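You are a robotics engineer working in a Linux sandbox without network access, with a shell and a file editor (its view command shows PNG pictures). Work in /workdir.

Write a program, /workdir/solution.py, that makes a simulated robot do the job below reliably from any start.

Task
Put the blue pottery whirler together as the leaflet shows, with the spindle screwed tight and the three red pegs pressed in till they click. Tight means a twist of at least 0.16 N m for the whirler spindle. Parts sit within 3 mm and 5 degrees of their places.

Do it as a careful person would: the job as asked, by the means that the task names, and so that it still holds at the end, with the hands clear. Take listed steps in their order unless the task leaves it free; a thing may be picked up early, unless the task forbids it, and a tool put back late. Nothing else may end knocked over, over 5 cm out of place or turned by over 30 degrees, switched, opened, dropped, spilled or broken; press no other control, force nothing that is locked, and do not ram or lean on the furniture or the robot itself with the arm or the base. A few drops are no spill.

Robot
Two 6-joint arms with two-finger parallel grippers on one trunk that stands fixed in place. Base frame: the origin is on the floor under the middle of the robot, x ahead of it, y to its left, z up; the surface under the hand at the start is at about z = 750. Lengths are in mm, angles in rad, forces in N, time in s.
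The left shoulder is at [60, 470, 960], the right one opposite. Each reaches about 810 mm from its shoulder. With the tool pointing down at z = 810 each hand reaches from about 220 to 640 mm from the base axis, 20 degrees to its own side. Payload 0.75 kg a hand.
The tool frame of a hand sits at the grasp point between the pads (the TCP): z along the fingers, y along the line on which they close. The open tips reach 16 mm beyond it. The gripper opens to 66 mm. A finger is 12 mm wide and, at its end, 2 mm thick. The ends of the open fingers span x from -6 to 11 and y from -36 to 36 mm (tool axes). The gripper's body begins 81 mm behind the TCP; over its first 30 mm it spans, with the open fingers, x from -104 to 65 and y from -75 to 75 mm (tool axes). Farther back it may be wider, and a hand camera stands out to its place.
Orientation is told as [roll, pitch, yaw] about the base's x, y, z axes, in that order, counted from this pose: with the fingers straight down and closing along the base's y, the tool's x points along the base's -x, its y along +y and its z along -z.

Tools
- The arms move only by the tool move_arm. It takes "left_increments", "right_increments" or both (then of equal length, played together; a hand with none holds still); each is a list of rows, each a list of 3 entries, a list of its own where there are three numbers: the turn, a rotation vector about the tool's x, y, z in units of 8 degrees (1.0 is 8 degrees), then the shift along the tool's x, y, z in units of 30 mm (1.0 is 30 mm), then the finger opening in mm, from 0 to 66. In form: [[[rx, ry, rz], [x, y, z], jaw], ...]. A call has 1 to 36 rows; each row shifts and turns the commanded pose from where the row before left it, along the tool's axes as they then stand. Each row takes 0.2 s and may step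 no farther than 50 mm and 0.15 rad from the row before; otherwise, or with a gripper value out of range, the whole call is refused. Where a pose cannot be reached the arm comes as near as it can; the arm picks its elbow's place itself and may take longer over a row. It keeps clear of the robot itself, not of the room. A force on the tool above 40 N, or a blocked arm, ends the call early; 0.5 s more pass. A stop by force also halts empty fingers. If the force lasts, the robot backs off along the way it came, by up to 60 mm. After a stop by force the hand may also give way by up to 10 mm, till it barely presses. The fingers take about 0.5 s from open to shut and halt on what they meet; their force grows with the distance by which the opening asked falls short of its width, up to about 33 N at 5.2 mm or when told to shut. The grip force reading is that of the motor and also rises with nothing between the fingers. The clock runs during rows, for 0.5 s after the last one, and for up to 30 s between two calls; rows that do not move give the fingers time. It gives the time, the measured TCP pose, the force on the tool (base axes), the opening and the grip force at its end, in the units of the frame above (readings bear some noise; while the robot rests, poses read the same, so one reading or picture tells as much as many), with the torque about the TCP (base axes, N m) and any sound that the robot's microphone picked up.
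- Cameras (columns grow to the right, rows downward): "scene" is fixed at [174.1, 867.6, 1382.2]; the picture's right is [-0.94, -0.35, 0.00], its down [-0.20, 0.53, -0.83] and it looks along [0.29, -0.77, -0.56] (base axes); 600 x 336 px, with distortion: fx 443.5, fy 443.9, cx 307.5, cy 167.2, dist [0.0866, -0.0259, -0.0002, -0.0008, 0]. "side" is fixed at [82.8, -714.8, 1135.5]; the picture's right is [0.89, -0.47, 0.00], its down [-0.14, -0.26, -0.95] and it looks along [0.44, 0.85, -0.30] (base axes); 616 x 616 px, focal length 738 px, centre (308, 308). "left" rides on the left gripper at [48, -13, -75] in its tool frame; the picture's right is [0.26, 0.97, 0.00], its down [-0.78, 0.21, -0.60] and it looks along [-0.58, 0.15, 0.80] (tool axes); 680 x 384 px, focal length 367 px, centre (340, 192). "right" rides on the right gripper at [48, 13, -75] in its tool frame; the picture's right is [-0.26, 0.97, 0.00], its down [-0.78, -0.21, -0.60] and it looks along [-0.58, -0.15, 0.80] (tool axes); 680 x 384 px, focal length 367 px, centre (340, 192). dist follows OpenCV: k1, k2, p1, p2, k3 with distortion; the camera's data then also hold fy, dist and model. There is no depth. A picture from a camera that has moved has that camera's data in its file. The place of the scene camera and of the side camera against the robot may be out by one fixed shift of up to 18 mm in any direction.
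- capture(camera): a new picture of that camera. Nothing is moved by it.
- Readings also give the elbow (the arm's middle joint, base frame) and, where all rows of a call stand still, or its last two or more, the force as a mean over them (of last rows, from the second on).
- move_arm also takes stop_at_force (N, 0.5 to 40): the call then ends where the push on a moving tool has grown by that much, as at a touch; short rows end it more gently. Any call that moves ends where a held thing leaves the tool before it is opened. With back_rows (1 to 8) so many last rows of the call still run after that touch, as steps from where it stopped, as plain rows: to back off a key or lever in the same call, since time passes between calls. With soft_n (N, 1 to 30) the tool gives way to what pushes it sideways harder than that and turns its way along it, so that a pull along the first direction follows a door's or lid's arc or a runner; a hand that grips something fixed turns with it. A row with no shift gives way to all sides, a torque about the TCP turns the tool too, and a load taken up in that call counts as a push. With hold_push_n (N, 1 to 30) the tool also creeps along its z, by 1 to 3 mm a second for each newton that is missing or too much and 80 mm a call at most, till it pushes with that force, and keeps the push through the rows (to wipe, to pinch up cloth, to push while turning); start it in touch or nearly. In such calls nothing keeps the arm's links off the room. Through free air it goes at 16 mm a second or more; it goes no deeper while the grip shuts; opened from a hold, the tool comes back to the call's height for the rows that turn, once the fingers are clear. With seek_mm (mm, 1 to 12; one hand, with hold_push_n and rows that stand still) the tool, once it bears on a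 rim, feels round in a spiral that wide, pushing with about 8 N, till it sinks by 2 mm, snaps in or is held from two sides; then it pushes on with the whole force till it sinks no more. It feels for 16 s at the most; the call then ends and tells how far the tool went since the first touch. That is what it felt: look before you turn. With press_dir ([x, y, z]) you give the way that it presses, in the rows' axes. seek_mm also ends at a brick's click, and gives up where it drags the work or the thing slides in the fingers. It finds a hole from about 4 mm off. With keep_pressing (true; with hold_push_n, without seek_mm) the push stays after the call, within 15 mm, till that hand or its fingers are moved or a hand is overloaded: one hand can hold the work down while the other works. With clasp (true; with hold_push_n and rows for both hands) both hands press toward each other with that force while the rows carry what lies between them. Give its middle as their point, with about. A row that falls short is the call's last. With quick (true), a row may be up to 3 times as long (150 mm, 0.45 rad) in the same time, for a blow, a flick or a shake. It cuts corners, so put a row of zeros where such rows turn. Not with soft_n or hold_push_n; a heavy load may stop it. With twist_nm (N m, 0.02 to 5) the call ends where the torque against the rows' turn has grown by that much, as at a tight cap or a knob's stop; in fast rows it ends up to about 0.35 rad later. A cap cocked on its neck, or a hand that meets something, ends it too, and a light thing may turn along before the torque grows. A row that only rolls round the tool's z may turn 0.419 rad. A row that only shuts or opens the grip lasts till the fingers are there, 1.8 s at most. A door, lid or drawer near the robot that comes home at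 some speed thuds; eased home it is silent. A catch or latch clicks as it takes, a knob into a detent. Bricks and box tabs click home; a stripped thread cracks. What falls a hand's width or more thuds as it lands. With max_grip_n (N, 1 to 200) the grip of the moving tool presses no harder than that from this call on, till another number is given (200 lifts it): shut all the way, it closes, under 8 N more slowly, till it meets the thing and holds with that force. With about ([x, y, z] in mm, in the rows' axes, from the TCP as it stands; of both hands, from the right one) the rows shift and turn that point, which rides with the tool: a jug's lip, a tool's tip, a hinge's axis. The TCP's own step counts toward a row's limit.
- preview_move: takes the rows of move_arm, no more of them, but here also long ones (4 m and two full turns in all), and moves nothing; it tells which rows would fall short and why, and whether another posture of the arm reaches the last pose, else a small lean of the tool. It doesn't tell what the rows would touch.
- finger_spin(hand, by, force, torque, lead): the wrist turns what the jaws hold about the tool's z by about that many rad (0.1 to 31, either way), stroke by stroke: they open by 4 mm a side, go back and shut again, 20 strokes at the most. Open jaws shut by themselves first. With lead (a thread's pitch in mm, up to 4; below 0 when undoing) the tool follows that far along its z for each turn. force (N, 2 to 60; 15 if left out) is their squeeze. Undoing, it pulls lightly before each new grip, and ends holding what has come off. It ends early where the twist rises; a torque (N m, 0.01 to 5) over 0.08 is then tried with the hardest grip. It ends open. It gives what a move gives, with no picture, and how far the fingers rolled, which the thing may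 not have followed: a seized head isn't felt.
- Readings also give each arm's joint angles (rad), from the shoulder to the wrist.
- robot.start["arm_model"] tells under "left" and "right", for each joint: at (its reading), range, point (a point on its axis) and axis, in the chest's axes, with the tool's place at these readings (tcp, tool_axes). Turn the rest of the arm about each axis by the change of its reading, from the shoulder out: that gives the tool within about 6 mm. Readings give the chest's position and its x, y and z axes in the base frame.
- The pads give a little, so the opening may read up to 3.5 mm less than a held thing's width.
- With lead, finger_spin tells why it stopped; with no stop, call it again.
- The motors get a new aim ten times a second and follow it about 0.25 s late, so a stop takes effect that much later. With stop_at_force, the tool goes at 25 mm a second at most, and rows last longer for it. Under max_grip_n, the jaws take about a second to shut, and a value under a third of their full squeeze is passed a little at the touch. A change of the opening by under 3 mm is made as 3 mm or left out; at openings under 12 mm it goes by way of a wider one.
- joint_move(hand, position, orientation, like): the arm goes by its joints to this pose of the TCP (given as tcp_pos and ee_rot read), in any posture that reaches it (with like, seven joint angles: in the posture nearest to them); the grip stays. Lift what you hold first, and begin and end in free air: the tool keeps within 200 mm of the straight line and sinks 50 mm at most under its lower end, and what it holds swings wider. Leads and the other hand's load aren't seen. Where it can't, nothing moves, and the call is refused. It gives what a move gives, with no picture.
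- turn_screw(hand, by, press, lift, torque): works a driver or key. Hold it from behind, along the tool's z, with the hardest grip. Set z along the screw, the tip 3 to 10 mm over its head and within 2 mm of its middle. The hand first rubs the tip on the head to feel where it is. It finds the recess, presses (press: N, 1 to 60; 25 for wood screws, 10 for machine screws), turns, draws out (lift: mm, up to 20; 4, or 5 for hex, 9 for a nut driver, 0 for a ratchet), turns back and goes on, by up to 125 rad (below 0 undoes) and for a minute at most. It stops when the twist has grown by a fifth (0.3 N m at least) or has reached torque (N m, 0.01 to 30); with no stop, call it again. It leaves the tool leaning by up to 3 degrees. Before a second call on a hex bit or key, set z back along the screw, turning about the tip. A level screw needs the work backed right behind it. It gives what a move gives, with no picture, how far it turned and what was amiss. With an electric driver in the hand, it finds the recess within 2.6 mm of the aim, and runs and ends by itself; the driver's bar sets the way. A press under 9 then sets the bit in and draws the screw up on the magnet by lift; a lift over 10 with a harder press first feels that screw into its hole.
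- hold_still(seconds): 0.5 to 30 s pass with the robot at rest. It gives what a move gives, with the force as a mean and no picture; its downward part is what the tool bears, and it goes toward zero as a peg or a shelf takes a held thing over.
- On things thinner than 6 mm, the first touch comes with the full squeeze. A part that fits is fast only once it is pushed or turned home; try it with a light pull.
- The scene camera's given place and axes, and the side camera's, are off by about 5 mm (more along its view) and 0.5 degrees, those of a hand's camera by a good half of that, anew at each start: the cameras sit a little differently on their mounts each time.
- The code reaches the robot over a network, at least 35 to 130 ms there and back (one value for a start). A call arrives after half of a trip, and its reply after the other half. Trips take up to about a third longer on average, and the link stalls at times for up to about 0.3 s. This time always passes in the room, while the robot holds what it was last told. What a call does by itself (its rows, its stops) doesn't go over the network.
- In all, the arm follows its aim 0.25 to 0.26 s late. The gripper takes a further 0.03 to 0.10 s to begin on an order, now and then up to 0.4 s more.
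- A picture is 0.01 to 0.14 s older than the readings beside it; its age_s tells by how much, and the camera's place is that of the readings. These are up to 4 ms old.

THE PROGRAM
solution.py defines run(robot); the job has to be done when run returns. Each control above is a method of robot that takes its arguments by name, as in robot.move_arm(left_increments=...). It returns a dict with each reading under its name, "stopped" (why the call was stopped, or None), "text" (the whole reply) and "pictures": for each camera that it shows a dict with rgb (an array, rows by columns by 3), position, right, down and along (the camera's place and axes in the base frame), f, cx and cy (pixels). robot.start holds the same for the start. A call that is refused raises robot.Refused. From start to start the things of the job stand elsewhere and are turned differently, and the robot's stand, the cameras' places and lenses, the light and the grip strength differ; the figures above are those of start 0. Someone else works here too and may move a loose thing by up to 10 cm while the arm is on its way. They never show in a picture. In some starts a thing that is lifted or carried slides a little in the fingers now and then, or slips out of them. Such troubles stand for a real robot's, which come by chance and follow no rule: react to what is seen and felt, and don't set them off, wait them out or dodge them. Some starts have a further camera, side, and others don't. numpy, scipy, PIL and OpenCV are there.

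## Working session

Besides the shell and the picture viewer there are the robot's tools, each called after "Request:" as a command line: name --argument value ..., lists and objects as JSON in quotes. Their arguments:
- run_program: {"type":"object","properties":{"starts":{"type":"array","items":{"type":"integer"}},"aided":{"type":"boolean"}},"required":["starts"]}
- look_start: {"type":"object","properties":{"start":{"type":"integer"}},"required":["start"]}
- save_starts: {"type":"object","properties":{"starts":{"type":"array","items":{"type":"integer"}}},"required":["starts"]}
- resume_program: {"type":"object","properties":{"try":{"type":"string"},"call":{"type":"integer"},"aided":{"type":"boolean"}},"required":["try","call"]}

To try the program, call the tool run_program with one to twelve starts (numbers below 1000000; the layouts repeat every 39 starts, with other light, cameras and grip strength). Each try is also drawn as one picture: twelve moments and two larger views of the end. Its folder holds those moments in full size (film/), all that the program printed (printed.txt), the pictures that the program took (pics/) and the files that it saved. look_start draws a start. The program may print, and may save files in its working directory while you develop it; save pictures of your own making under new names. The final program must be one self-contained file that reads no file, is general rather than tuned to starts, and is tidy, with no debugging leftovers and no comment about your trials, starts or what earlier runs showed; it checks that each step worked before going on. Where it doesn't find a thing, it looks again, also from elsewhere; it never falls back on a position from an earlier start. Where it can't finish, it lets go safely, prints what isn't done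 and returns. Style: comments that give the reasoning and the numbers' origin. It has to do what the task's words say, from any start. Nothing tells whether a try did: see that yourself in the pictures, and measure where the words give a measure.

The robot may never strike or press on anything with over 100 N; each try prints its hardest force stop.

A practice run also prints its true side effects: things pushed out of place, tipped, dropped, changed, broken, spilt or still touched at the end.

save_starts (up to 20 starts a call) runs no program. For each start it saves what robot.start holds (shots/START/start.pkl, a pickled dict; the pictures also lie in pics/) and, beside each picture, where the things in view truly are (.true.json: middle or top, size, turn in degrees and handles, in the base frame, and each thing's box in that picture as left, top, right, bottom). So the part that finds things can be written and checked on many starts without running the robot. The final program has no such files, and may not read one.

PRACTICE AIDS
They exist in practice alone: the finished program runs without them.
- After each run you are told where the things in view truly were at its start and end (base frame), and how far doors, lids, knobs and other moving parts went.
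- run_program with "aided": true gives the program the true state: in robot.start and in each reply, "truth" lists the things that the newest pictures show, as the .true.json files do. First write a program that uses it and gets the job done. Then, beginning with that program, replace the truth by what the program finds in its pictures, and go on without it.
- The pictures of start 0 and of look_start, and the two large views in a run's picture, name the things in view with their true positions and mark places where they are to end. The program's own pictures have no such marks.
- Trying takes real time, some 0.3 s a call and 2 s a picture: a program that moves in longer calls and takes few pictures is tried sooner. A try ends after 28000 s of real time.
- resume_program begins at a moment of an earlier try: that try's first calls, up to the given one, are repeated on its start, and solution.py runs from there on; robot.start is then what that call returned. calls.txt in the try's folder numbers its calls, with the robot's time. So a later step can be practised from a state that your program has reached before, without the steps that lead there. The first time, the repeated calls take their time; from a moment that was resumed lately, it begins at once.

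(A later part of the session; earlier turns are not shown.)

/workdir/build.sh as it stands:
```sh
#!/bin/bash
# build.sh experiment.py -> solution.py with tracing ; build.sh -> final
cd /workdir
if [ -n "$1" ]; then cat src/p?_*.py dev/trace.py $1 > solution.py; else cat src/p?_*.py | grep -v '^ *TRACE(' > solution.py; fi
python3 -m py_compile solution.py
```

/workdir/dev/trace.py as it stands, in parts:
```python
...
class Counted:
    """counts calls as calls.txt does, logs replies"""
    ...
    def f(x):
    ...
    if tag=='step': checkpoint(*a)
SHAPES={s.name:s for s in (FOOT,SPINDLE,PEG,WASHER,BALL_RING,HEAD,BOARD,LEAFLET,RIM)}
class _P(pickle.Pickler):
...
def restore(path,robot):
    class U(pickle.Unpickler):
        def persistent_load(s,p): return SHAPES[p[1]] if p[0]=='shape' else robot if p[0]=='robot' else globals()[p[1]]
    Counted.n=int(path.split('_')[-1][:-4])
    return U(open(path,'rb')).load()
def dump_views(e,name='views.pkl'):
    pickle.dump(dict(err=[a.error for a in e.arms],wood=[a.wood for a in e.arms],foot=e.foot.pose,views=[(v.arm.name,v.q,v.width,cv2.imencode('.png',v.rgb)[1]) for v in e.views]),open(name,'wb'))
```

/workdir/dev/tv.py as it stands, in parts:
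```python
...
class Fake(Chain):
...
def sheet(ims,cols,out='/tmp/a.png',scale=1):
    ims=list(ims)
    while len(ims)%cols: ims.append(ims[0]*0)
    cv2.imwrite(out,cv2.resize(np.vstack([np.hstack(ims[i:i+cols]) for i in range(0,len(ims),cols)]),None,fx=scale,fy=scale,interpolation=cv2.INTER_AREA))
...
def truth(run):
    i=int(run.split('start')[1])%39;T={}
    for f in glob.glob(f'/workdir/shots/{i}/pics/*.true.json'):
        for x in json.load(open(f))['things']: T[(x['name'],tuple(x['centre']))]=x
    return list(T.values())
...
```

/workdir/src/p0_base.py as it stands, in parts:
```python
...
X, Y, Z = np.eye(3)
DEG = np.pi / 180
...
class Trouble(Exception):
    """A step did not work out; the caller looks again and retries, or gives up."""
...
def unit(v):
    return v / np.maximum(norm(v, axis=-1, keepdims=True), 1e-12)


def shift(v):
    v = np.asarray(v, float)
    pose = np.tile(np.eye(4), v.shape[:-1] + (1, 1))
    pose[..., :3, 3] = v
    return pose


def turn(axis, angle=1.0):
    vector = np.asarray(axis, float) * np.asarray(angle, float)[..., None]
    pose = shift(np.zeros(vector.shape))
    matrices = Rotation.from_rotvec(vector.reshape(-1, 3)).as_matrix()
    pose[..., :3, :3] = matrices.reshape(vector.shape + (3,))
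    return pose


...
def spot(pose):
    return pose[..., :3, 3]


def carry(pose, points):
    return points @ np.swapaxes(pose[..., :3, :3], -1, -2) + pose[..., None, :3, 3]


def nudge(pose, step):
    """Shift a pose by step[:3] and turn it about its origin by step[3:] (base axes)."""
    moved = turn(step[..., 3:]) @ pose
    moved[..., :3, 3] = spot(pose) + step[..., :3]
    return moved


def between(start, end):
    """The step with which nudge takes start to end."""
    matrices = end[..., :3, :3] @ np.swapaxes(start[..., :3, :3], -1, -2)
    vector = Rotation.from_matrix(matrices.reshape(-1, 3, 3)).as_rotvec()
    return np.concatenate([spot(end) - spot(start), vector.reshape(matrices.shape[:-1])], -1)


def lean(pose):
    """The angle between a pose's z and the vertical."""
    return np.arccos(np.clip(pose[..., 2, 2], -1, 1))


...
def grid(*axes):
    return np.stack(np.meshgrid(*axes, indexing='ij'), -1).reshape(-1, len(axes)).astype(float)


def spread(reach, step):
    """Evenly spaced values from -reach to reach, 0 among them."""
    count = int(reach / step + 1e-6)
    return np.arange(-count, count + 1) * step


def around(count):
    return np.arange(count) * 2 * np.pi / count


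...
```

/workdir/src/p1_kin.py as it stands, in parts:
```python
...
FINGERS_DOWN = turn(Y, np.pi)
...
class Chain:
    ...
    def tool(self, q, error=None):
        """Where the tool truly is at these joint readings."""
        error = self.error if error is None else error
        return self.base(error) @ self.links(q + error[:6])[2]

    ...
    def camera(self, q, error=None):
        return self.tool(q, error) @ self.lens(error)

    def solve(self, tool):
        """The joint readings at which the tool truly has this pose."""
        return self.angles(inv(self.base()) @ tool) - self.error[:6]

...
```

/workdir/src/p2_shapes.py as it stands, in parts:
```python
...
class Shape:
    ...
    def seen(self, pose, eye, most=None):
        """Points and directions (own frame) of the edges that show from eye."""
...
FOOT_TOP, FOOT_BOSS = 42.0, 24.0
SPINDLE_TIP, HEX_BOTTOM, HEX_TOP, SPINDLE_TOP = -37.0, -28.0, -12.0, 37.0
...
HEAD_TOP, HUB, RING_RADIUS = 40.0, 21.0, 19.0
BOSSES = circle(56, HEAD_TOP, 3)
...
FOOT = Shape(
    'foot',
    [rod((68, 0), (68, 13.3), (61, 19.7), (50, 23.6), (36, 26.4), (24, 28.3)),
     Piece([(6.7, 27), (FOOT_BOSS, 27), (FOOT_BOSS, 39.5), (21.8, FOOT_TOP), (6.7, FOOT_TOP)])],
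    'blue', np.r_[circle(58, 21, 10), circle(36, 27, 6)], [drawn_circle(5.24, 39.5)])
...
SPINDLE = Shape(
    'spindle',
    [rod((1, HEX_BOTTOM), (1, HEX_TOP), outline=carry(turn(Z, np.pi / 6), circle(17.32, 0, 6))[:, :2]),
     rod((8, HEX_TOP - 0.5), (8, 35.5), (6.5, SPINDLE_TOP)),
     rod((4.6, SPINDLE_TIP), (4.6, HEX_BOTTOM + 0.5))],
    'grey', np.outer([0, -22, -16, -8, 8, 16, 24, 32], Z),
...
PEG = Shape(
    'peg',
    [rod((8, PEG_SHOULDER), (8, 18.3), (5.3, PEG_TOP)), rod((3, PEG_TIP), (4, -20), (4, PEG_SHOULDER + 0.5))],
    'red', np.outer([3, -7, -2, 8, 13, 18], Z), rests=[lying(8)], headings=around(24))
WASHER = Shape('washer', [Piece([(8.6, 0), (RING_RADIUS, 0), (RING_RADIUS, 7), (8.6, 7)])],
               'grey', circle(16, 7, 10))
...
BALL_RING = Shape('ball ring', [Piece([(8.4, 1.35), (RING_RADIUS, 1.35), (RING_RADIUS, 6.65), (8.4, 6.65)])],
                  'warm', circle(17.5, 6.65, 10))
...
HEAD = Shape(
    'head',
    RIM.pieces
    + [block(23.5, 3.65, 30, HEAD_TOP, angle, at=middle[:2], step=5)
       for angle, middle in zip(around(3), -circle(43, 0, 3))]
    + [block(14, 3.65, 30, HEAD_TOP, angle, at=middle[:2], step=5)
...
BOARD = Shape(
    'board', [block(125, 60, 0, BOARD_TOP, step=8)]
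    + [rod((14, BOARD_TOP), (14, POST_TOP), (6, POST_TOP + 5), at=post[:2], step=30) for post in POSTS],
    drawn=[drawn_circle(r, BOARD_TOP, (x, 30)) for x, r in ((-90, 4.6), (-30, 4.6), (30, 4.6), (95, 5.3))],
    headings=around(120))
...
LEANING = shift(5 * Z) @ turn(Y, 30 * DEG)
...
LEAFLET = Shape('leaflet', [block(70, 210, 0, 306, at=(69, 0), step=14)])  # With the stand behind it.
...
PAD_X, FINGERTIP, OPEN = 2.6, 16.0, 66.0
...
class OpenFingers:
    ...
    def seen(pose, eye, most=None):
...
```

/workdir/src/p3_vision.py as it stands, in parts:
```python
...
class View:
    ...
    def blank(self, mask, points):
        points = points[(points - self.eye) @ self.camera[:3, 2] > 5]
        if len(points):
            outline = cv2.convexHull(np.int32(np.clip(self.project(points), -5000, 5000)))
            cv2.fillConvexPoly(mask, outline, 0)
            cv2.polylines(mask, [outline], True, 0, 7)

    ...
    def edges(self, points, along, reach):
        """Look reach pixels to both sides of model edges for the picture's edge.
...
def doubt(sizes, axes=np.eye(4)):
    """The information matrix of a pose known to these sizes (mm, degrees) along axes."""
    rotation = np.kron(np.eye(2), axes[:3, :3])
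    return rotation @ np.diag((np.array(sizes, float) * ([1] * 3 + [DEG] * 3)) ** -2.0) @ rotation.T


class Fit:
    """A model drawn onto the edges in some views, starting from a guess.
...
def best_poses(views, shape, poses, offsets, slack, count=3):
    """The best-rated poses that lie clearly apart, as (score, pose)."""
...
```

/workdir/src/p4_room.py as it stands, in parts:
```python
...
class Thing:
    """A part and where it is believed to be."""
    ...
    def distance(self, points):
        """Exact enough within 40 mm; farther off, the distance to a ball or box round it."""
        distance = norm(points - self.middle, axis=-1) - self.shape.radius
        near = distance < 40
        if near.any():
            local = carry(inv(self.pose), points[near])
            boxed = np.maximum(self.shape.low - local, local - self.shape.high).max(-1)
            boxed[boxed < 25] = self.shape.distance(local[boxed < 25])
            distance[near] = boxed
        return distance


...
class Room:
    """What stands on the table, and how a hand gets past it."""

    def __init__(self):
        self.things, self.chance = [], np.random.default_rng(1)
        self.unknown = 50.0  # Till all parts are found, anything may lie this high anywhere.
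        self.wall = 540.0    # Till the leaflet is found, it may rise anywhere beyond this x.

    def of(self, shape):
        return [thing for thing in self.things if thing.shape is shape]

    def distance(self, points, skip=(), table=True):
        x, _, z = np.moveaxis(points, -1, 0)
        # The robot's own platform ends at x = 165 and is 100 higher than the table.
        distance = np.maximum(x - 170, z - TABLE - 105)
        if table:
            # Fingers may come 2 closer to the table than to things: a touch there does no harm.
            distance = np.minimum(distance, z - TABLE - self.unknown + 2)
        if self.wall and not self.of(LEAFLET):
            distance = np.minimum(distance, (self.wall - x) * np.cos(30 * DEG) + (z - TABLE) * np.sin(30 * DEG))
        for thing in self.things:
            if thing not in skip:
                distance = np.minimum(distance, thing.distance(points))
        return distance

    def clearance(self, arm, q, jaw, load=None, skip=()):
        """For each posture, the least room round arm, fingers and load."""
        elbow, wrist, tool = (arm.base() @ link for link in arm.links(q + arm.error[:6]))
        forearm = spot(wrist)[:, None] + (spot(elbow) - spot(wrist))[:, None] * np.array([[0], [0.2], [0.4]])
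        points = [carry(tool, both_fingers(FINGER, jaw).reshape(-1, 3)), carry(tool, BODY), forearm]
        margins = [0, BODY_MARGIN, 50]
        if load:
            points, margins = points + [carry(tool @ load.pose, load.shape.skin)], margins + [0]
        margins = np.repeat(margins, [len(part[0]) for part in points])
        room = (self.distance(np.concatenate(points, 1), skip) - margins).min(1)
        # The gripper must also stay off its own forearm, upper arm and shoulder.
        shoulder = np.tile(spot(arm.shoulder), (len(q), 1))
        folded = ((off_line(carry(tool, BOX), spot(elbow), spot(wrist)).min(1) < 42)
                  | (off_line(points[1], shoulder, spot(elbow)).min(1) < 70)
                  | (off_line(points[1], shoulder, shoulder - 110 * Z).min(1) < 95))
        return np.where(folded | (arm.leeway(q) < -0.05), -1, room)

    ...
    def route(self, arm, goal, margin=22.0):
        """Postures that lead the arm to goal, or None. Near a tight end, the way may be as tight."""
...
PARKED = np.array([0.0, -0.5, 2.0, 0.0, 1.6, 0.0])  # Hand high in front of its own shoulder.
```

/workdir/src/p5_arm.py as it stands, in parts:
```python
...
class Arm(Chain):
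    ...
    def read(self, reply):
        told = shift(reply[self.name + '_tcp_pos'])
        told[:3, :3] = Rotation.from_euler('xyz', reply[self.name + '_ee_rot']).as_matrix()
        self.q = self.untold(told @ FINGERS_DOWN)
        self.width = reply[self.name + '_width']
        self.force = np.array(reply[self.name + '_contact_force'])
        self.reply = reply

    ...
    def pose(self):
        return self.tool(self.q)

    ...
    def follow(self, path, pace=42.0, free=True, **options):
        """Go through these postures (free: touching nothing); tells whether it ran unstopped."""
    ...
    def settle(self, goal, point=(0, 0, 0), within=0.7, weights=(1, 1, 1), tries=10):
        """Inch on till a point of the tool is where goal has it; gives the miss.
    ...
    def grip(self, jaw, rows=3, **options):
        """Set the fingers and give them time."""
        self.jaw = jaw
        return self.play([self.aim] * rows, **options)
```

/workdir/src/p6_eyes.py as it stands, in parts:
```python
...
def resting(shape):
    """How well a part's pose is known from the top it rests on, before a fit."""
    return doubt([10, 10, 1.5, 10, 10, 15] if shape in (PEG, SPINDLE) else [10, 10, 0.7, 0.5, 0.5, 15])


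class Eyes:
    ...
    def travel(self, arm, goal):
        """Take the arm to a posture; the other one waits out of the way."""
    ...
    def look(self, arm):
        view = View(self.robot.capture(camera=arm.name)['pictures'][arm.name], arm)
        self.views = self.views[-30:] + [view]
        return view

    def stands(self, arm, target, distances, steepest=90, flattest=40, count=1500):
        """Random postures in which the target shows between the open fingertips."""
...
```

```bash
cd /workdir; python3 - <<'E'
p='/workdir/src/p4_room.py';s=open(p).read()
s=s.replace("Exact enough within 40 mm; farther off","Exact enough within 25 mm; farther off").replace("near = distance < 40","near = distance < 100")
open(p,'w').write(s)
E
cat > src/p7_hands.py <<'E'
# ------------------------------------------------- taking and fitting a part

class Hold:
    """The ways to hold a part: pinched across its axis, the tool tilted about the line of the pinch.

    The fingertips reach depth beyond the pinched point, which is at one of
    heights on the axis. thickness is what lies between the pads, and gap how far
    each finger stays off it on the way there.
    """

    def __init__(self, thickness, gap, heights, depth, tilts, spins=around(72), best_tilt=0.0):
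        self.thickness, self.jaw, self.pad = thickness, thickness + 2 * gap, np.array([PAD_X, 0, FINGERTIP - depth])
        heights, tilts = grid(heights, np.unique(np.r_[tilts, np.negative(tilts)])).T
        self.tools = shift(np.outer(heights, Z)) @ FINGERS_DOWN @ turn(Y, tilts * DEG) @ shift(-self.pad)
        self.costs = 0.03 * np.abs(np.abs(tilts) - best_tilt) + 0.02 * np.abs(heights - heights[0])
        self.spins = spins


# Spindle and pegs lie flat and end upright, so a tool tilted by about 45 degrees to
# their axis is equally far from the vertical at both ends of the way. The head's
# spokes leave room for 8 mm of fingertip beside its hub.
HOLDS = {
    SPINDLE: Hold(16, 8, [4, 12, 20, 27], 4.5, [42, 46, 50, 55, 60, 66], best_tilt=45),
    PEG: Hold(16, 7, [4, 9], 3.2, [42, 46, 50, 55, 60, 66], best_tilt=45),
    WASHER: Hold(38, 7, [3.5], 4, [0, 8, 16, 24, 32, 40, 46]),
    BALL_RING: Hold(38, 7, [4], 4.5, [0, 8, 16, 24, 32, 40, 46]),
    HEAD: Hold(42, 6, [HEAD_TOP], 7.5, [0, 4, 8], around(6) + np.pi / 6),
}
BACK_OFF = 55.0  # From this far before a grip or above a place, the hand takes a last look.


class Hands(Eyes):
    """Plans grips, takes parts up and lowers them into their places."""

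    def effort(self, arm, tools, jaw, things):
        """How awkward tool poses are (inf: impossible), with the ways back along the tool and straight up."""
        shape, tools = tools.shape[:-2], tools.reshape(-1, 4, 4)
        ways = np.array([tools, tools @ shift(-20 * Z), tools @ shift(-BACK_OFF * Z), shift(BACK_OFF * Z) @ tools])
        q = arm.solve(ways)
        leeway = arm.leeway(q).min(0)
        # Fingers that close askew to the table would scrape it with one tip.
        good = np.flatnonzero((leeway > 0) & (np.abs(q - q[0]).max((0, 2)) < 0.7) & (tools[:, 2, 2] < -0.3)
                              & (np.abs(tools[:, 2, 1]) < 0.4))
        room, costs = Room(things, unknown=0.0), np.full(len(tools), np.inf)
        least = np.full(len(good), 7.0)
        for postures, opening, reserve in zip(q, (jaw, jaw, OPEN, jaw), (0, 0, 3, 3)):
            if len(good):
                least = np.minimum(least, room.clearance(arm, postures[good], opening) - reserve)
                good, least = good[least > 0.6], least[least > 0.6]
        costs[good] = (0.12 * (7 - least) + 3 * np.maximum(0.25 - leeway[good], 0) + 3 * np.abs(tools[good, 2, 1])
                       + 0.15 * np.abs(q[0, good, 3]))
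        return costs.reshape(shape)

    def plan(self, thing, place, arms=None):
        """The best arm and grip (the tool in the part's frame), and the tool's pose at place; or None."""
        hold, best = HOLDS[thing.shape], (np.inf, None)
        there = [other for other in self.room.things if other is not thing] + [Thing(thing.shape, place)]
        for arm in arms or self.arms:
            grips = turn(Z, hold.spins) @ hold.tools[:, None]
            takes = self.effort(arm, thing.pose @ grips, hold.jaw, self.room.things)
            usable = np.flatnonzero(np.isfinite(takes).any(1))
            if len(usable):
                ends = place @ turn(Z, around(36) + hold.spins[0]) @ hold.tools[usable, None]
                puts = self.effort(arm, ends, hold.jaw, there if thing.shape is not HEAD else there[:-1])
                totals = hold.costs[usable] + takes[usable].min(1) + puts.min(1)
                k = totals.argmin()
                if totals[k] < best[0]:
                    best = totals[k], (arm, grips[usable[k], takes[usable[k]].argmin()], ends[k, puts[k].argmin()])
        TRACE('plan', thing, best[0], best[1] and best[1][0])
        return best[1]

    def line(self, arm, goal, pace=20.0, **options):
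        """Move the tool straight to a pose."""
        start = arm.pose
        step = between(start, goal)
        shares = np.linspace(0, 1, 2 + int(norm(step[:3]) / 28))[1:]
        if not arm.follow(arm.solve(nudge(start, np.outer(shares, step))), pace, **options):
            raise Trouble(arm.reply['stopped'])

    def refit(self, thing, view, reach=8.0):
        """Fit a resting part to a new view, near where it was; gives the fit."""
        small = thing.shape in (PEG, SPINDLE)
        poses = nudge(thing.pose, np.outer(spread(12 if small else 0, 6) * DEG, np.eye(6)[5]))
        guess = best_poses([view], thing.shape, poses, grid(spread(reach, 1.3), spread(reach, 1.3), [0]), 1.2, 1)[0][1]
        return Fit(thing.shape, guess, [view], resting(thing.shape), 2)

    def take(self, arm, thing, grip):
        """Look at a part from close by, grip it and lift it."""
        hold = HOLDS[thing.shape]
        arm.jaw = OPEN
        self.travel(arm, arm.solve(thing.pose @ grip @ shift(-BACK_OFF * Z)))
        fit = self.refit(thing, self.look(arm))
        TRACE('before', thing, fit)
        thing.pose = fit.pose
        goal = thing.pose @ grip
        arm.jaw = hold.jaw
        self.line(arm, goal @ shift(-12 * Z))
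        miss = arm.settle(goal @ shift(-12 * Z), hold.pad, 1.5)
        TRACE('near', miss)
        self.line(arm, goal @ shift(-1 * Z), 8)
        miss = arm.settle(goal, hold.pad, 1.2, tries=4)
        TRACE('at', miss, arm.force)
        arm.grip(0, 5)
        TRACE('gripped', arm.width, between(arm.pose, goal), arm.force)
        self.room.things.remove(thing)
        arm.load = Thing(thing.shape, inv(arm.pose) @ thing.pose)
        self.line(arm, shift(BACK_OFF * Z) @ arm.pose)
        TRACE('lifted', arm.width, arm.force)

    def see_load(self, arm, view):
        """Fit the held part to a view. The pads fix it sideways; between them it may have slid or swung."""
        load, pad = arm.load, HOLDS[arm.load.shape].pad
        axis = unit(load.pose[:3, 2] * [1, 0, 1])
        flat = turn(np.cross(load.pose[:3, 2], axis)) @ shift(-spot(load.pose)) @ load.pose
        flat = shift(spot(load.pose) * [1, 0, 1]) @ flat
        poses = view.tool @ shift(pad) @ turn(Y, spread(16, 4) * DEG) @ shift(-pad) @ flat
        offsets = grid(spread(6, 1), [0], spread(6, 1.5)) @ view.tool[:3, :3].T
        guess = best_poses([view], load.shape, poses, offsets, 0.8, 1)[0][1]
        return Fit(load.shape, guess, [view], doubt([3, 0.5, 3, 1, 6, 1], view.tool), 1.5)


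E
python3 - <<'E'
p='/workdir/src/p4_room.py';s=open(p).read()
a=s.index("    def __init__(self):\n        self.things");b=s.index("    def of(")
s=s[:a]+'''    def __init__(self, things=(), unknown=50.0):
        self.things, self.chance = list(things), np.random.default_rng(1)
        self.unknown = unknown  # Till all parts are found, anything may lie this high anywhere.
        self.wall = 540.0       # Till the leaflet is found, it may rise anywhere beyond this x.

'''+s[b:]
s=s.replace("def distance(self, points, skip=(), table=True):","def distance(self, points, table=True):").replace("""            if thing not in skip:
                distance = np.minimum(distance, thing.distance(points))""","""            distance = np.minimum(distance, thing.distance(points))""").replace("load=None, skip=()):","load=None):").replace("np.concatenate(points, 1), skip)","np.concatenate(points, 1))")
open(p,'w').write(s)
E
cat > dev/plan1.py <<'E'
# offline planning over the layouts, from truth
exec(open('/workdir/dev/tv.py').read())
TRACE=lambda *a:0
def world(i):
    e=Hands.__new__(Hands);e.room=Room(unknown=0);e.chance=np.random.default_rng(0)
    e.left,e.right=e.arms=Fake('left'),Fake('right')
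    for a in e.arms: a.q=PARKED.copy();a.load=None;a.jaw=66
    T=truth(f'start{i}');seen=set()
    ft=[t for t in T if 'foot' in t['name']][0]['centre']
    for t in T:
        n=t['name'].split()[-1];c=np.array(t['centre']);yaw=t['yaw']*DEG
        if (n,tuple(c)) in seen: continue
        seen.add((n,tuple(c)))
        if n=='foot': e.foot=th=Thing(FOOT,shift([*c[:2],750]))
        elif n=='head': th=Thing(HEAD,shift([*c[:2],750])@turn(Z,yaw))
        elif n=='board': th=Thing(BOARD,shift([*c[:2],750])@turn(Z,yaw+np.pi/2))
        elif n in('washer','ring'): th=Thing(WASHER if n=='washer' else BALL_RING,shift([*c[:2],776]))
        elif n in('peg','spindle'): th=Thing(PEG if n=='peg' else SPINDLE,shift(c)@turn(Z,yaw+HEADING)@turn(Y,t['tilt']*DEG))
        elif n=='leaflet': th=Thing(LEAFLET,shift([c[0]-92,c[1],750])@turn(Z,yaw+np.pi/2)@LEANING)
        e.room.things.append(th)
    if not e.room.of(LEAFLET): e.room.things.append(Thing(LEAFLET,shift([ft[0]+195,ft[1],750])@LEANING))
    return e
E
grep 'thing <' runs/010_start0/trace.txt | cut -c1-90;grep 'thing <' runs/010_start3/trace.txt | cut -c1-90; python3 -c "
import json
for s in (0,3):
  for t in json.load(open(f'/workdir/shots/{s}/pics/000_scene.true.json'))['things']:
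    if t['tilt']>50: print(t)"
```

```text
#43 t134 c51 thing <foot [461.24 110.21 750.  ] z[0. 0. 1.]>
#43 t134 c51 thing <leaflet [661.56 158.55 755.77] z[0.5  0.04 0.86]>
#43 t134 c51 thing <head [492.   308.81 750.01] z[-0.  0.  1.]>
#43 t134 c51 thing <peg [316.5  167.72 757.12] z[ 0.76  0.64 -0.01]>
#43 t134 c51 thing <peg [ 638.28 -193.7   758.35] z[ 0.95 -0.32  0.  ]>
#43 t134 c51 thing <peg [334.4   18.62 756.77] z[ 0.87  0.5  -0.01]>
#43 t134 c51 thing <washer [ 358.56 -118.27  775.66] z[ 0. -0.  1.]>
#43 t134 c51 thing <washer [ 507.97 -120.17  776.03] z[-0. -0.  1.]>
#43 t134 c51 thing <spindle [ 312.2  -168.45  762.88] z[ 0.99 -0.06 -0.15]>
#43 t134 c51 thing <board [448.82 -89.51 751.62] z[-0.  0.  1.]>
#43 t134 c51 thing <ball ring [ 433.45 -119.24  777.71] z[0. 0. 1.]>
#43 t128 c53 thing <foot [459.63  61.98 750.  ] z[0. 0. 1.]>
#43 t128 c53 thing <leaflet [670.55  -1.88 755.66] z[0.5  0.03 0.87]>
#43 t128 c53 thing <head [417.92 242.89 749.09] z[-0.   -0.01  1.  ]>
#43 t128 c53 thing <peg [335.61 111.48 757.69] z[ 0.96 -0.29  0.03]>
#43 t128 c53 thing <peg [609.69  26.17 757.41] z[-0.97 -0.26  0.01]>
#43 t128 c53 thing <peg [459.66 -42.12 756.72] z[-0.11 -0.99  0.02]>
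#43 t128 c53 thing <washer [ 301.16 -177.02  775.46] z[-0. -0.  1.]>
#43 t128 c53 thing <washer [ 450.39 -187.14  775.71] z[ 0. -0.  1.]>
#43 t128 c53 thing <spindle [317.71   6.34 761.54] z[-0.84  0.52 -0.15]>
#43 t128 c53 thing <board [ 392.56 -153.71  751.49] z[0.   0.01 1.  ]>
#43 t128 c53 thing <ball ring [ 375.45 -182.35  777.72] z[0. 0. 1.]>
{'name': 'whirler spindle', 'centre': [315.0, -166.0, 763.0], 'size': [35.0, 30.0, 74.0], 'yaw': 85.0, 'tilt': 98, 'foot_top_z': [743.0, 783.0], 'box': [385, 135, 413, 148]}
{'name': 'centring peg', 'centre': [334.0, 22.0, 758.0], 'size': [16.0, 16.0, 42.0], 'yaw': -149.0, 'tilt': 90, 'foot_top_z': [750.0, 766.0], 'box': [366, 176, 384, 184]}
{'name': 'centring peg', 'centre': [316.0, 171.0, 758.0], 'size': [16.0, 16.0, 42.0], 'yaw': -140.0, 'tilt': 90, 'foot_top_z': [750.0, 766.0], 'box': [357, 216, 377, 226]}
{'name': 'centring peg', 'centre': [641.0, -187.0, 758.0], 'size': [16.0, 16.0, 42.0], 'yaw': 162.0, 'tilt': 90, 'foot_top_z': [750.0, 766.0], 'box': [282, 115, 295, 123]}
{'name': 'whirler spindle', 'centre': [318.0, 9.0, 763.0], 'size': [35.0, 30.0, 74.0], 'yaw': -121.0, 'tilt': 98, 'foot_top_z': [743.0, 783.0], 'box': [297, 183, 308, 200]}
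{'name': 'centring peg', 'centre': [461.0, -38.0, 758.0], 'size': [16.0, 16.0, 42.0], 'yaw': 85.0, 'tilt': 90, 'foot_top_z': [750.0, 766.0], 'box': [279, 168, 289, 174]}
{'name': 'centring peg', 'centre': [336.0, 114.0, 758.0], 'size': [16.0, 16.0, 42.0], 'yaw': 165.0, 'tilt': 90, 'foot_top_z': [750.0, 766.0], 'box': [277, 200, 286, 208]}
{'name': 'centring peg', 'centre': [610.0, 31.0, 758.0], 'size': [16.0, 16.0, 42.0], 'yaw': 16.0, 'tilt': 90, 'foot_top_z': [750.0, 766.0], 'box': [240, 163, 251, 168]}
```

```bash
cd /workdir; sed -i "s/yaw+HEADING/yaw+(np.pi if n=='peg' else -np.pi\/2)/" dev/plan1.py; cat > /tmp/t.py <<'E'
exec(open('/workdir/dev/plan1.py').read())
for i in list(range(39))[int(sys.argv[1])::2]:
    e=world(i);r=e.room;F=spot(e.foot.pose);out=[];t0=time.time()
    d=F[:2]-[60,470];far=norm(d)-565
    if far>10: F[:2]-=far*unit(d)
    def show(th,place):
        p=e.plan(th,place)
        if p is None: out.append('--------')
        else:
            a,g,put=p;out.append(f"{a.name[0]}{np.pi-lean(th.pose@g):.1f}/{np.pi-lean(put):.1f}{'c' if put[2,0]>0 else 'b'}")
        th.pose=place
    show(r.of(SPINDLE)[0],shift(F+Z*70))
    w=r.of(WASHER)
    for th,h in ((w[0],58),(r.of(BALL_RING)[0],65),(w[1],73)): show(th,shift(F+Z*(h+3)))
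    H=r.of(HEAD)[0];show(H,shift(F+Z*80))
    for th,b in zip(r.of(PEG),carry(H.pose,BOSSES)): show(th,shift(b+Z*12))
    print(i,f'{far:.0f}',' '.join(out),f'{time.time()-t0:.0f}s',flush=True)
E
export OMP_NUM_THREADS=1; timeout 550 python3 /tmp/t.py 0 > /tmp/o0 & timeout 550 python3 /tmp/t.py 1 > /tmp/o1; wait; sort -n /tmp/o0 /tmp/o1
```

```text
0 -30 r0.7/1.0b l0.4/0.4b l0.6/0.6b r0.7/0.7b -------- -------- -------- -------- 6s
1 111 r0.6/0.8b r0.4/0.4c r0.4/0.4b r0.4/0.4b -------- -------- -------- r0.6/1.0c 7s
2 -30 l0.6/1.2b l0.4/0.4b l0.6/0.6b r0.7/0.7b -------- -------- -------- -------- 5s
3 4 l0.6/1.2c r0.6/0.6b r0.6/0.6b r0.6/0.6b -------- r0.7/0.9c -------- -------- 6s
4 -30 l0.6/1.2c l0.4/0.4b l0.6/0.6b r0.7/0.7b -------- r0.6/1.0c -------- -------- 6s
5 -30 l0.7/1.0c r0.4/0.4c r0.4/0.4b r0.4/0.4b -------- -------- -------- -------- 6s
6 4 r0.9/0.8c l0.4/0.4b r0.6/0.6b r0.6/0.6b -------- -------- -------- r0.4/1.2c 7s
7 -30 l0.8/1.0c l0.4/0.4b r0.7/0.7b r0.7/0.7b -------- r0.6/1.0c -------- -------- 7s
8 40 r0.6/1.2b r0.7/0.7b r0.7/0.7b r0.7/0.7b -------- r0.7/0.9c r0.6/1.0c -------- 4s
9 9 -------- r0.1/0.1c r0.1/0.1c r0.1/0.1c -------- -------- -------- r0.5/1.0c 6s
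10 -30 r0.8/1.0c l0.6/0.6b r0.7/0.7b r0.7/0.7b -------- -------- -------- r0.5/1.2c 5s
11 -30 r0.7/1.0c l0.4/0.4b r0.7/0.7b r0.7/0.7b -------- r0.4/1.2c r0.6/1.0c -------- 4s
12 -30 -------- l0.4/0.4b l0.6/0.6b r0.7/0.7b -------- l0.8/0.7c r0.7/0.9c -------- 6s
13 -30 l0.6/1.2b l0.4/0.4b l0.6/0.6b r0.7/0.7b -------- -------- l0.5/1.2c -------- 5s
14 -30 r0.9/0.8c l0.6/0.6b r0.7/0.7b r0.7/0.7b -------- -------- -------- r0.6/1.0c 6s
15 -30 r0.5/0.8b r0.4/0.4c r0.4/0.4b r0.4/0.4b -------- r0.8/0.8c -------- r0.8/0.8c 8s
16 -30 r0.9/0.8c l0.4/0.4b r0.7/0.7b r0.7/0.7b -------- l0.5/1.0b -------- -------- 6s
17 -30 -------- l0.4/0.4b l0.6/0.6b r0.7/0.7b -------- -------- r0.4/1.2c -------- 6s
18 -30 r0.8/1.0c l0.6/0.6b r0.7/0.7b r0.7/0.7b -------- l0.8/0.7c -------- -------- 5s
19 -30 l0.8/1.0c l0.4/0.4b l0.6/0.6b r0.7/0.7b -------- -------- l0.8/0.8c l0.8/0.8c 8s
20 -30 -------- l0.4/0.4b l0.6/0.6b r0.7/0.7b -------- l0.8/0.8c -------- r0.5/1.0c 6s
21 41 -------- r0.4/0.4c r0.4/0.4b r0.4/0.4b -------- r0.7/0.9c r0.6/1.0c r0.5/1.0b 7s
22 -30 l0.6/1.2b l0.4/0.4b l0.6/0.6b r0.7/0.7b -------- r0.5/1.0c -------- l0.4/1.2c 6s
23 -30 -------- l0.6/0.6b r0.7/0.7b r0.7/0.7b -------- r0.6/1.0c -------- -------- 5s
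24 -30 -------- l0.3/0.3b l0.4/0.4b r0.7/0.7b -------- -------- -------- r0.8/0.8c 6s
25 -30 -------- l0.4/0.4b l0.6/0.6b r0.7/0.7b -------- r0.4/1.2c -------- r0.4/1.2b 6s
26 49 r0.7/1.0c r0.0/0.0b r0.1/0.1b r0.1/0.1b -------- r0.8/0.8c -------- -------- 7s
27 -91 -------- l0.0/0.0b l0.3/0.3b l0.4/0.4b -------- l0.6/1.0c -------- l0.5/1.0c 6s
28 -30 r0.5/0.8b r0.4/0.4c r0.4/0.4c r0.4/0.4b -------- r0.5/1.0b -------- -------- 8s
29 4 r0.8/1.0b r0.6/0.6b r0.6/0.6b r0.6/0.6b -------- -------- -------- -------- 5s
30 -30 r0.8/1.0c r0.4/0.4c r0.4/0.4b r0.4/0.4b -------- -------- r0.7/0.9c -------- 7s
31 -30 -------- r0.7/0.7b r0.7/0.7b r0.7/0.7b -------- -------- l0.5/1.0c l0.6/1.0c 5s
32 75 r0.9/0.8c r0.6/0.6b r0.6/0.6b r0.6/0.6b -------- r0.8/0.8c r0.8/0.8c -------- 6s
33 -30 r0.6/1.2b l0.4/0.4b l0.6/0.6b r0.7/0.7b -------- -------- l0.8/0.7c l0.5/1.0c 6s
34 -62 l0.7/1.2b l0.3/0.3b l0.6/0.6b l0.7/0.7b -------- l0.8/0.8c l0.8/0.8c l0.7/0.9c 6s
35 -30 r0.6/0.8b r0.7/0.7b r0.7/0.7b r0.7/0.7b -------- -------- -------- -------- 5s
36 -91 -------- l0.0/0.0b l0.1/0.1c l0.4/0.4b -------- -------- -------- r0.6/1.0c 6s
37 -30 -------- l0.4/0.4b r0.7/0.7b r0.7/0.7b -------- -------- -------- l0.4/1.2c 5s
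38 79 -------- r0.3/0.3c r0.3/0.3c r0.3/0.3b -------- r0.4/1.2c l0.8/0.8c r0.6/1.0c 7s
```

```bash
cd /workdir; sed -i 's/around(6) + np.pi \/ 6)/around(6))/; s/around(36) + hold.spins\[0\]/around(36)/' src/p7_hands.py; cat > dev/e8.py <<'E'
def run(robot):
    robot=Counted(robot)
    e=restore('/workdir/runs/010_start0/state_43.pkl',robot);e.__class__=Hands;e.room.chance=np.random.default_rng(1)
    b=e.room.of(BOARD)[0];b.pose[2,3]=750
    sp=e.room.of(SPINDLE)[0]
    F=spot(e.foot.pose)
    seat=shift(F+Z*(FOOT_TOP-HEX_BOTTOM))
    arm,grip,put=e.plan(sp,shift(6*Z)@seat)
    TRACE('put',put)
    e.take(arm,sp,grip)
    v=e.look(arm);f=e.see_load(arm,v);TRACE('load',arm.load,inv(v.tool)@f.pose,f)
    e.travel(arm,arm.solve(shift(45*Z)@put))
    v=e.look(arm);f=e.see_load(arm,v);TRACE('load',arm.load,inv(v.tool)@f.pose,f)
    arm.load.pose=inv(v.tool)@f.pose
    v.blank(v.free,carry(f.pose,SPINDLE.edges[:,0]));v.maps={}
    ff=e.refit(e.foot,v);TRACE('foot',e.foot,ff)
    e.put=put;e.seen_foot=ff.pose
    dump_views(e)
    TRACE('step',e)
E
sed -i 's/LEAFLET,RIM)/LEAFLET,RIM,SHEET)/' dev/trace.py; ./build.sh dev/e8.py
```

```text
(no output)
```

Request:
resume_program --try "runs/010_start0" --call 43

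```text
start 0: the program ran to its end; ended at 155 s after 14 calls; force stops 0; side effects: bw spindle is still touched; picture: runs/011_start0/film.png
truly, at the start (base frame, mm): bearing washer middle [360.0, -115.0, 779.0], turned 90.0 degrees; ball ring middle [435.0, -115.0, 780.0], turned 90.0 degrees; bearing washer middle [510.0, -115.0, 779.0], turned 90.0 degrees; spoked whirler head middle [488.0, 314.0, 770.0], turned -133.0 degrees; whirler spindle middle [315.0, -166.0, 763.0], turned 85.0 degrees; centring peg middle [334.0, 22.0, 758.0], turned -149.0 degrees; centring peg middle [316.0, 171.0, 758.0], turned -140.0 degrees; centring peg middle [641.0, -187.0, 758.0], turned 162.0 degrees; whirler parts board middle [450.0, -85.0, 765.0], turned -90.0 degrees; cast whirler foot middle [460.0, 115.0, 771.0], turned -90.0 degrees
truly, at the end (base frame, mm): bearing washer middle [360.0, -115.0, 779.0], turned 90.0 degrees; ball ring middle [435.0, -115.0, 780.0], turned 90.0 degrees; bearing washer middle [510.0, -115.0, 779.0], turned 90.0 degrees; spoked whirler head middle [488.0, 314.0, 770.0], turned -133.0 degrees; whirler spindle middle [459.0, 113.0, 865.0], turned 151.0 degrees; centring peg middle [334.0, 22.0, 758.0], turned -149.0 degrees; centring peg middle [316.0, 171.0, 758.0], turned -140.0 degrees; centring peg middle [641.0, -187.0, 758.0], turned 162.0 degrees; cast whirler foot middle [460.0, 115.0, 771.0], turned -90.0 degrees; whirler parts board middle [450.0, -85.0, 765.0], turned -90.0 degrees; leaflet middle [756.0, 176.0, 883.0], turned -84.0 degrees
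```

```bash
cd /workdir; cat runs/011_start0/trace.txt; tail -3 runs/011_start0/calls.txt; ls runs/011_start0; cat > /tmp/t.py <<'E'
exec(open('/workdir/dev/tv.py').read())
ims=[cv2.imread(f) for f in sorted(glob.glob('/workdir/runs/011_start0/pics/*_right.png'))[-3:]]+[cv2.resize(cv2.imread(sorted(glob.glob('/workdir/runs/011_start0/film/*'))[-1]),(680,384))]
sheet(ims,2,scale=.9)
E
python3 /tmp/t.py; ls runs/011_start0/film
```

```text
#43 t0 c1 plan <spindle [ 312.2  -168.45  762.88] z[ 0.99 -0.06 -0.15]> 2.89 right
#43 t0 c1 put P[459.6  100.91 837.05]z[ 0.16  0.9  -0.41]
#45 t138 c2 before <spindle [ 312.2  -168.45  762.88] z[ 0.99 -0.06 -0.15]> [spindle [ 311.09 -168.8   760.3 ] z[ 0.98 -0.1  -0.15] m0.85 v0.64 t0.97]
#47 t141 c2 near [ 0.74 -0.63  0.48 -0.    0.    0.  ]
#52 t145 c2 at [-0.18  0.27 -1.29  0.    0.    0.  ] [-2.3 -2.7  4.9]
#53 t146 c2 gripped 14.90 [-0.38  0.28 -1.1   0.01  0.   -0.  ] [-0.7 -1.1  3.7]
#54 t148 c2 lifted 14.90 [ 1.  -0.5 -6.6]
#55 t148 c2 load <spindle [ 6.04 -0.05 14.28] z[-0.91 -0.   -0.4 ]> P[ 6.05  0.46 13.  ]z[-0.91 -0.   -0.41] [spindle [ 311.75 -170.09  813.48] z[ 0.99 -0.09 -0.14] m0.90 v0.61 t0.97]
#57 t155 c2 load <spindle [ 6.04 -0.05 14.28] z[-0.91 -0.   -0.4 ]> P[ 6.26  0.49 12.85]z[-0.91 -0.   -0.42] [spindle [459.47 107.4  863.46] z[0. 0. 1.] m0.82 v0.60 t0.81]
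#57 t155 c2 foot <foot [461.24 110.21 750.  ] z[0. 0. 1.]> [foot [456.04 107.61 750.  ] z[0. 0. 1.] m0.00 v0.00 t0.50]
#57 t155 c2 step <<run_path>.Hands object at 0x7f1498f9a270>
55 147.9 s capture
56 154.7 s move_arm
57 154.8 s capture
calls.txt
film
film.png
log.pkl
pics
printed.txt
solution.py
state_57.pkl
trace.txt
views.pkl
00_0s.png
01_17s.png
02_35s.png
03_47s.png
04_59s.png
05_76s.png
06_83s.png
07_97s.png
08_110s.png
09_129s.png
10_146s.png
11_155s.png
```

View /tmp/a.png

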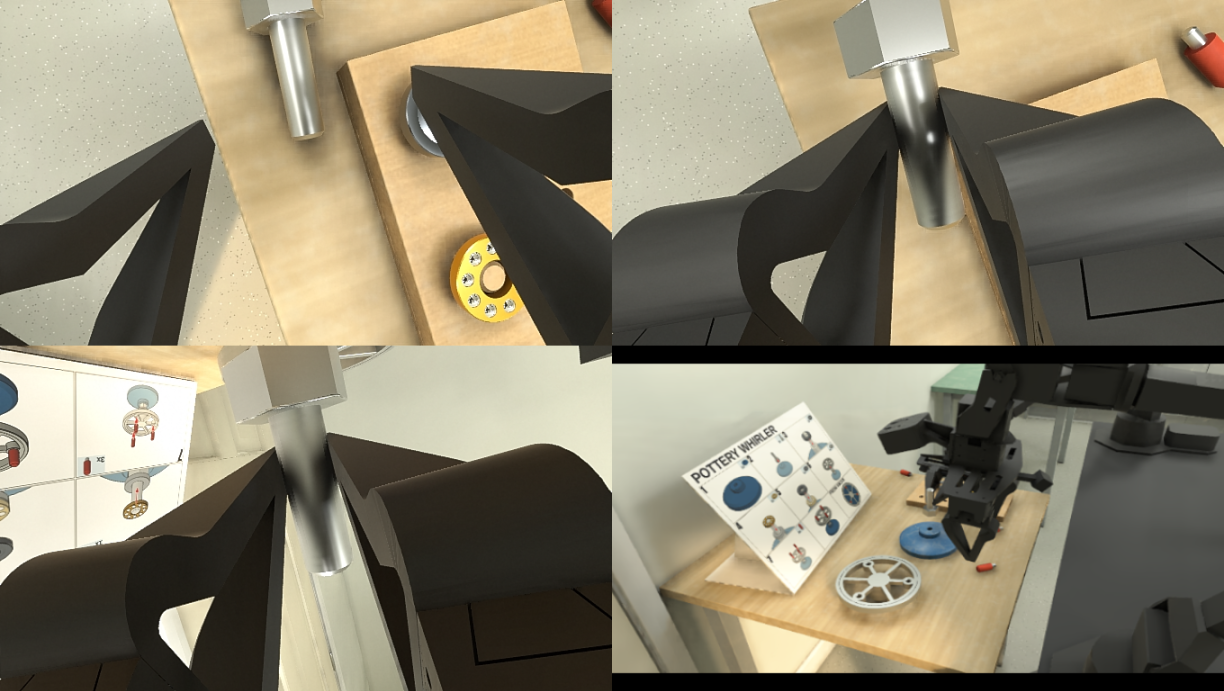

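```bash
cd /workdir; cat >> src/p7_hands.py <<'E'
E
python3 - <<'E'
p='/workdir/src/p0_base.py';s=open(p).read()
s=s.replace('''def lean(pose):''','''def aligned(place, pose):
    """place, turned about its own z to be as like pose as it can be."""
    m = inv(place) @ pose
    return place @ turn(Z, np.arctan2(m[1, 0] - m[0, 1], m[0, 0] + m[1, 1]))


def lean(pose):''')
open(p,'w').write(s)
E
cat > dev/e9.py <<'E'
def run(robot):
    robot=Counted(robot)
    e=restore('/workdir/runs/011_start0/state_57.pkl',robot)
    arm=e.right;F=spot(e.foot.pose);hold=arm.load.pose
    seat=aligned(shift(F+Z*(FOOT_TOP-HEX_BOTTOM)),arm.pose@hold)
    tip=carry(hold,SPINDLE_TIP*Z[None])[0]
    def goal(h,dx=0,dy=0): return shift([dx,dy,h])@seat@inv(hold)
    def show(t):
        p=arm.pose@hold;TRACE(t,carry(p,SPINDLE_TIP*Z[None])[0]-F-FOOT_TOP*Z,p[:2,2]/DEG,arm.force,arm.width,arm.reply['text'].split('\n')[0][:60] if arm.reply['stopped'] else '')
    e.line(arm,goal(15));show('hover')
    arm.settle(goal(13),tip,0.8,(1,1,.4));show('settled')
    for i in range(7):
        h=(arm.pose@hold)[2,3]-seat[2,3]
        e.line(arm,goal(h-4),8,free=False);show('down')
    for dx,dy in ((4,0),(-4,0),(0,4),(0,-4),(0,0)):
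        h=(arm.pose@hold)[2,3]-seat[2,3]
        e.line(arm,goal(h-4,dx,dy),8,free=False);show(f'probe{dx},{dy}')
    L=e.left
    q=e.stands(L,F+50*Z,(150,200),steepest=35,flattest=20);c=L.camera(q)
    cost=-(spot(c)-F)[:,1];k=np.argsort(cost);q=q[k];q=q[e.room.clearance(L,q,66)>25][0]
    L.follow(e.room.route(L,q));e.look(L)
    arm.grip(34,5);show('released');e.look(L)
    e.line(arm,arm.pose@shift(-50*Z));e.look(L)
    arm.load=None;e.room.things.append(Thing(SPINDLE,shift(6*Z)@seat))
    dump_views(e)
    TRACE('step',e)
E
./build.sh dev/e9.py
```

```text
(no output)
```

Request:
resume_program --try "runs/011_start0" --call 57

```text
start 0: the program crashed; ended at 163 s after 4 calls; force stops 1, the hardest at 40 N; side effects: none; picture: runs/012_start0/film.png
truly, at the start (base frame, mm): bearing washer middle [360.0, -115.0, 779.0], turned 90.0 degrees; ball ring middle [435.0, -115.0, 780.0], turned 90.0 degrees; bearing washer middle [510.0, -115.0, 779.0], turned 90.0 degrees; spoked whirler head middle [488.0, 314.0, 770.0], turned -133.0 degrees; whirler spindle middle [315.0, -166.0, 763.0], turned 85.0 degrees; centring peg middle [334.0, 22.0, 758.0], turned -149.0 degrees; centring peg middle [316.0, 171.0, 758.0], turned -140.0 degrees; centring peg middle [641.0, -187.0, 758.0], turned 162.0 degrees; whirler parts board middle [450.0, -85.0, 765.0], turned -90.0 degrees; cast whirler foot middle [460.0, 115.0, 771.0], turned -90.0 degrees
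truly, at the end (base frame, mm): bearing washer middle [360.0, -115.0, 779.0], turned 90.0 degrees; ball ring middle [434.0, -116.0, 780.0], turned 97.0 degrees; bearing washer middle [510.0, -115.0, 779.0], turned 90.0 degrees; spoked whirler head middle [488.0, 314.0, 770.0], turned -133.0 degrees; whirler spindle middle [282.0, -33.0, 763.0], turned -50.0 degrees; centring peg middle [334.0, 22.0, 758.0], turned -149.0 degrees; centring peg middle [316.0, 171.0, 758.0], turned -140.0 degrees; centring peg middle [641.0, -187.0, 758.0], turned 162.0 degrees; whirler parts board middle [450.0, -85.0, 765.0], turned -90.0 degrees; cast whirler foot middle [460.0, 115.0, 771.0], turned -90.0 degrees; leaflet middle [756.0, 176.0, 883.0], turned -84.0 degrees
Traceback (most recent call last):
  File "solution.py", line 1357, in run
    arm.settle(goal(13),tip,0.8,(1,1,.4));show('settled')
    ~~~~~~~~~~^^^^^^^^^^^^^^^^^^^^^^^^^^^
  File "solution.py", line 873, in settle
    raise Trouble(self.reply['stopped'])
<run_path>.Trouble: stopped in row 14 (right hand): the force on the tool passed its limit at 40 N (the readings are from after the stop); the commanded pose is now the measured one
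```

```bash
cd /workdir; cat runs/012_start0/trace.txt; cat > dev/last.py <<'E'
# last.py run n [cols] [scale] : sheet of the last n hand pictures
import sys,glob,cv2,numpy as np
run=sys.argv[1];fs=sorted(f for f in glob.glob(f'/workdir/runs/{run}/pics/*.png') if f.endswith(('left.png','right.png')))
if ',' in sys.argv[2]: fs=[f for f in fs if str(int(f.split('/')[-1].split('_')[0])) in sys.argv[2].split(',')]
else: fs=fs[-int(sys.argv[2]):]
cols=int(sys.argv[3]) if len(sys.argv)>3 else 2;sc=float(sys.argv[4]) if len(sys.argv)>4 else .8
ims=[cv2.putText(cv2.imread(f),f.split('/')[-1][:-4],(5,375),0,.7,(0,255,255),2) for f in fs]
while len(ims)%cols: ims.append(ims[0]*0)
cv2.imwrite('/tmp/a.png',cv2.resize(np.vstack([np.hstack(ims[i:i+cols]) for i in range(0,len(ims),cols)]),None,fx=sc,fy=sc,interpolation=cv2.INTER_AREA))
E
python3 dev/last.py 012_start0 3 3 .7
```

```text
#58 t151 c1 hover [-231.31 -283.31   49.43] [56.95 -3.4 ] [ 6.   2.9 -4. ] 0.00 
```

```bash
cd /workdir; paste <(tail -18 runs/011_start0/calls.txt) <(tail -18 runs/012_start0/calls.txt); wc -l runs/01[12]_start0/calls.txt; ls runs/012_start0 runs/012_start0/pics | head -30; sed -n 40,46p runs/011_start0/calls.txt
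```

```text
40 129.4 s move_arm	44 137.9 s move_arm
41 129.4 s capture	45 138.0 s capture
42 134.1 s move_arm	46 139.6 s move_arm
43 134.1 s capture	47 140.6 s move_arm
44 137.9 s move_arm	48 141.6 s move_arm
45 138.0 s capture	49 142.3 s move_arm
46 139.6 s move_arm	50 143.1 s move_arm
47 140.6 s move_arm	51 143.9 s move_arm
48 141.6 s move_arm	52 144.7 s move_arm
49 142.3 s move_arm	53 146.5 s move_arm
50 143.1 s move_arm	54 147.8 s move_arm
51 143.9 s move_arm	55 147.9 s capture
52 144.7 s move_arm	56 150.1 s move_arm
53 146.5 s move_arm	57 150.2 s capture
54 147.8 s move_arm	58 151.2 s move_arm
55 147.9 s capture	59 155.6 s move_arm
56 154.7 s move_arm	60 159.6 s move_arm
57 154.8 s capture	61 163.0 s move_arm
  57 runs/011_start0/calls.txt
  61 runs/012_start0/calls.txt
 118 total
runs/012_start0:
calls.txt
film
film.png
pics
printed.txt
solution.py
trace.txt

runs/012_start0/pics:
079_right.json
079_right.png
40 129.4 s move_arm
41 129.4 s capture
42 134.1 s move_arm
43 134.1 s capture
44 137.9 s move_arm
45 138.0 s capture
46 139.6 s move_arm
```

View /workdir/runs/012_start0/film.png

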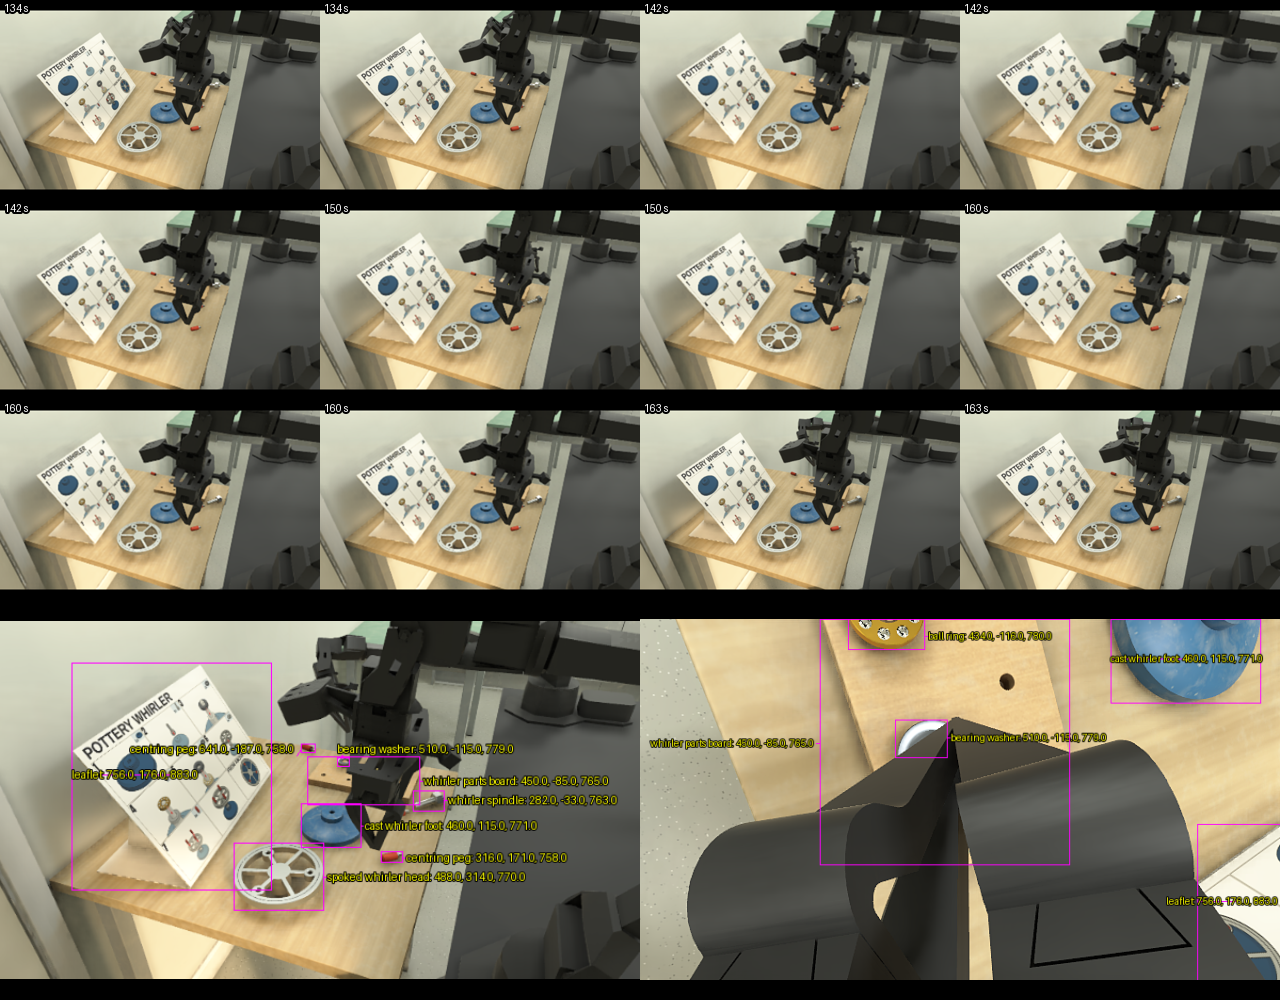

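```bash
cd /workdir; python3 - <<'E'
p='/workdir/dev/trace.py';s=open(p).read()
s=s.replace("""    return U(open(path,'rb')).load()
""","""    e=U(open(path,'rb')).load()
    for a in e.arms:
        q,w=a.q,a.width;a.read(robot.start);TRACE('restore',a,(a.q-q)*1000,a.width-w,robot.start.get('stopped'))
        assert np.abs(a.q-q).max()<.04 and abs(a.width-w)<3,'replay differs'
    return e
""")
open(p,'w').write(s)
E
./build.sh dev/e9.py
```

```text
(no output)
```

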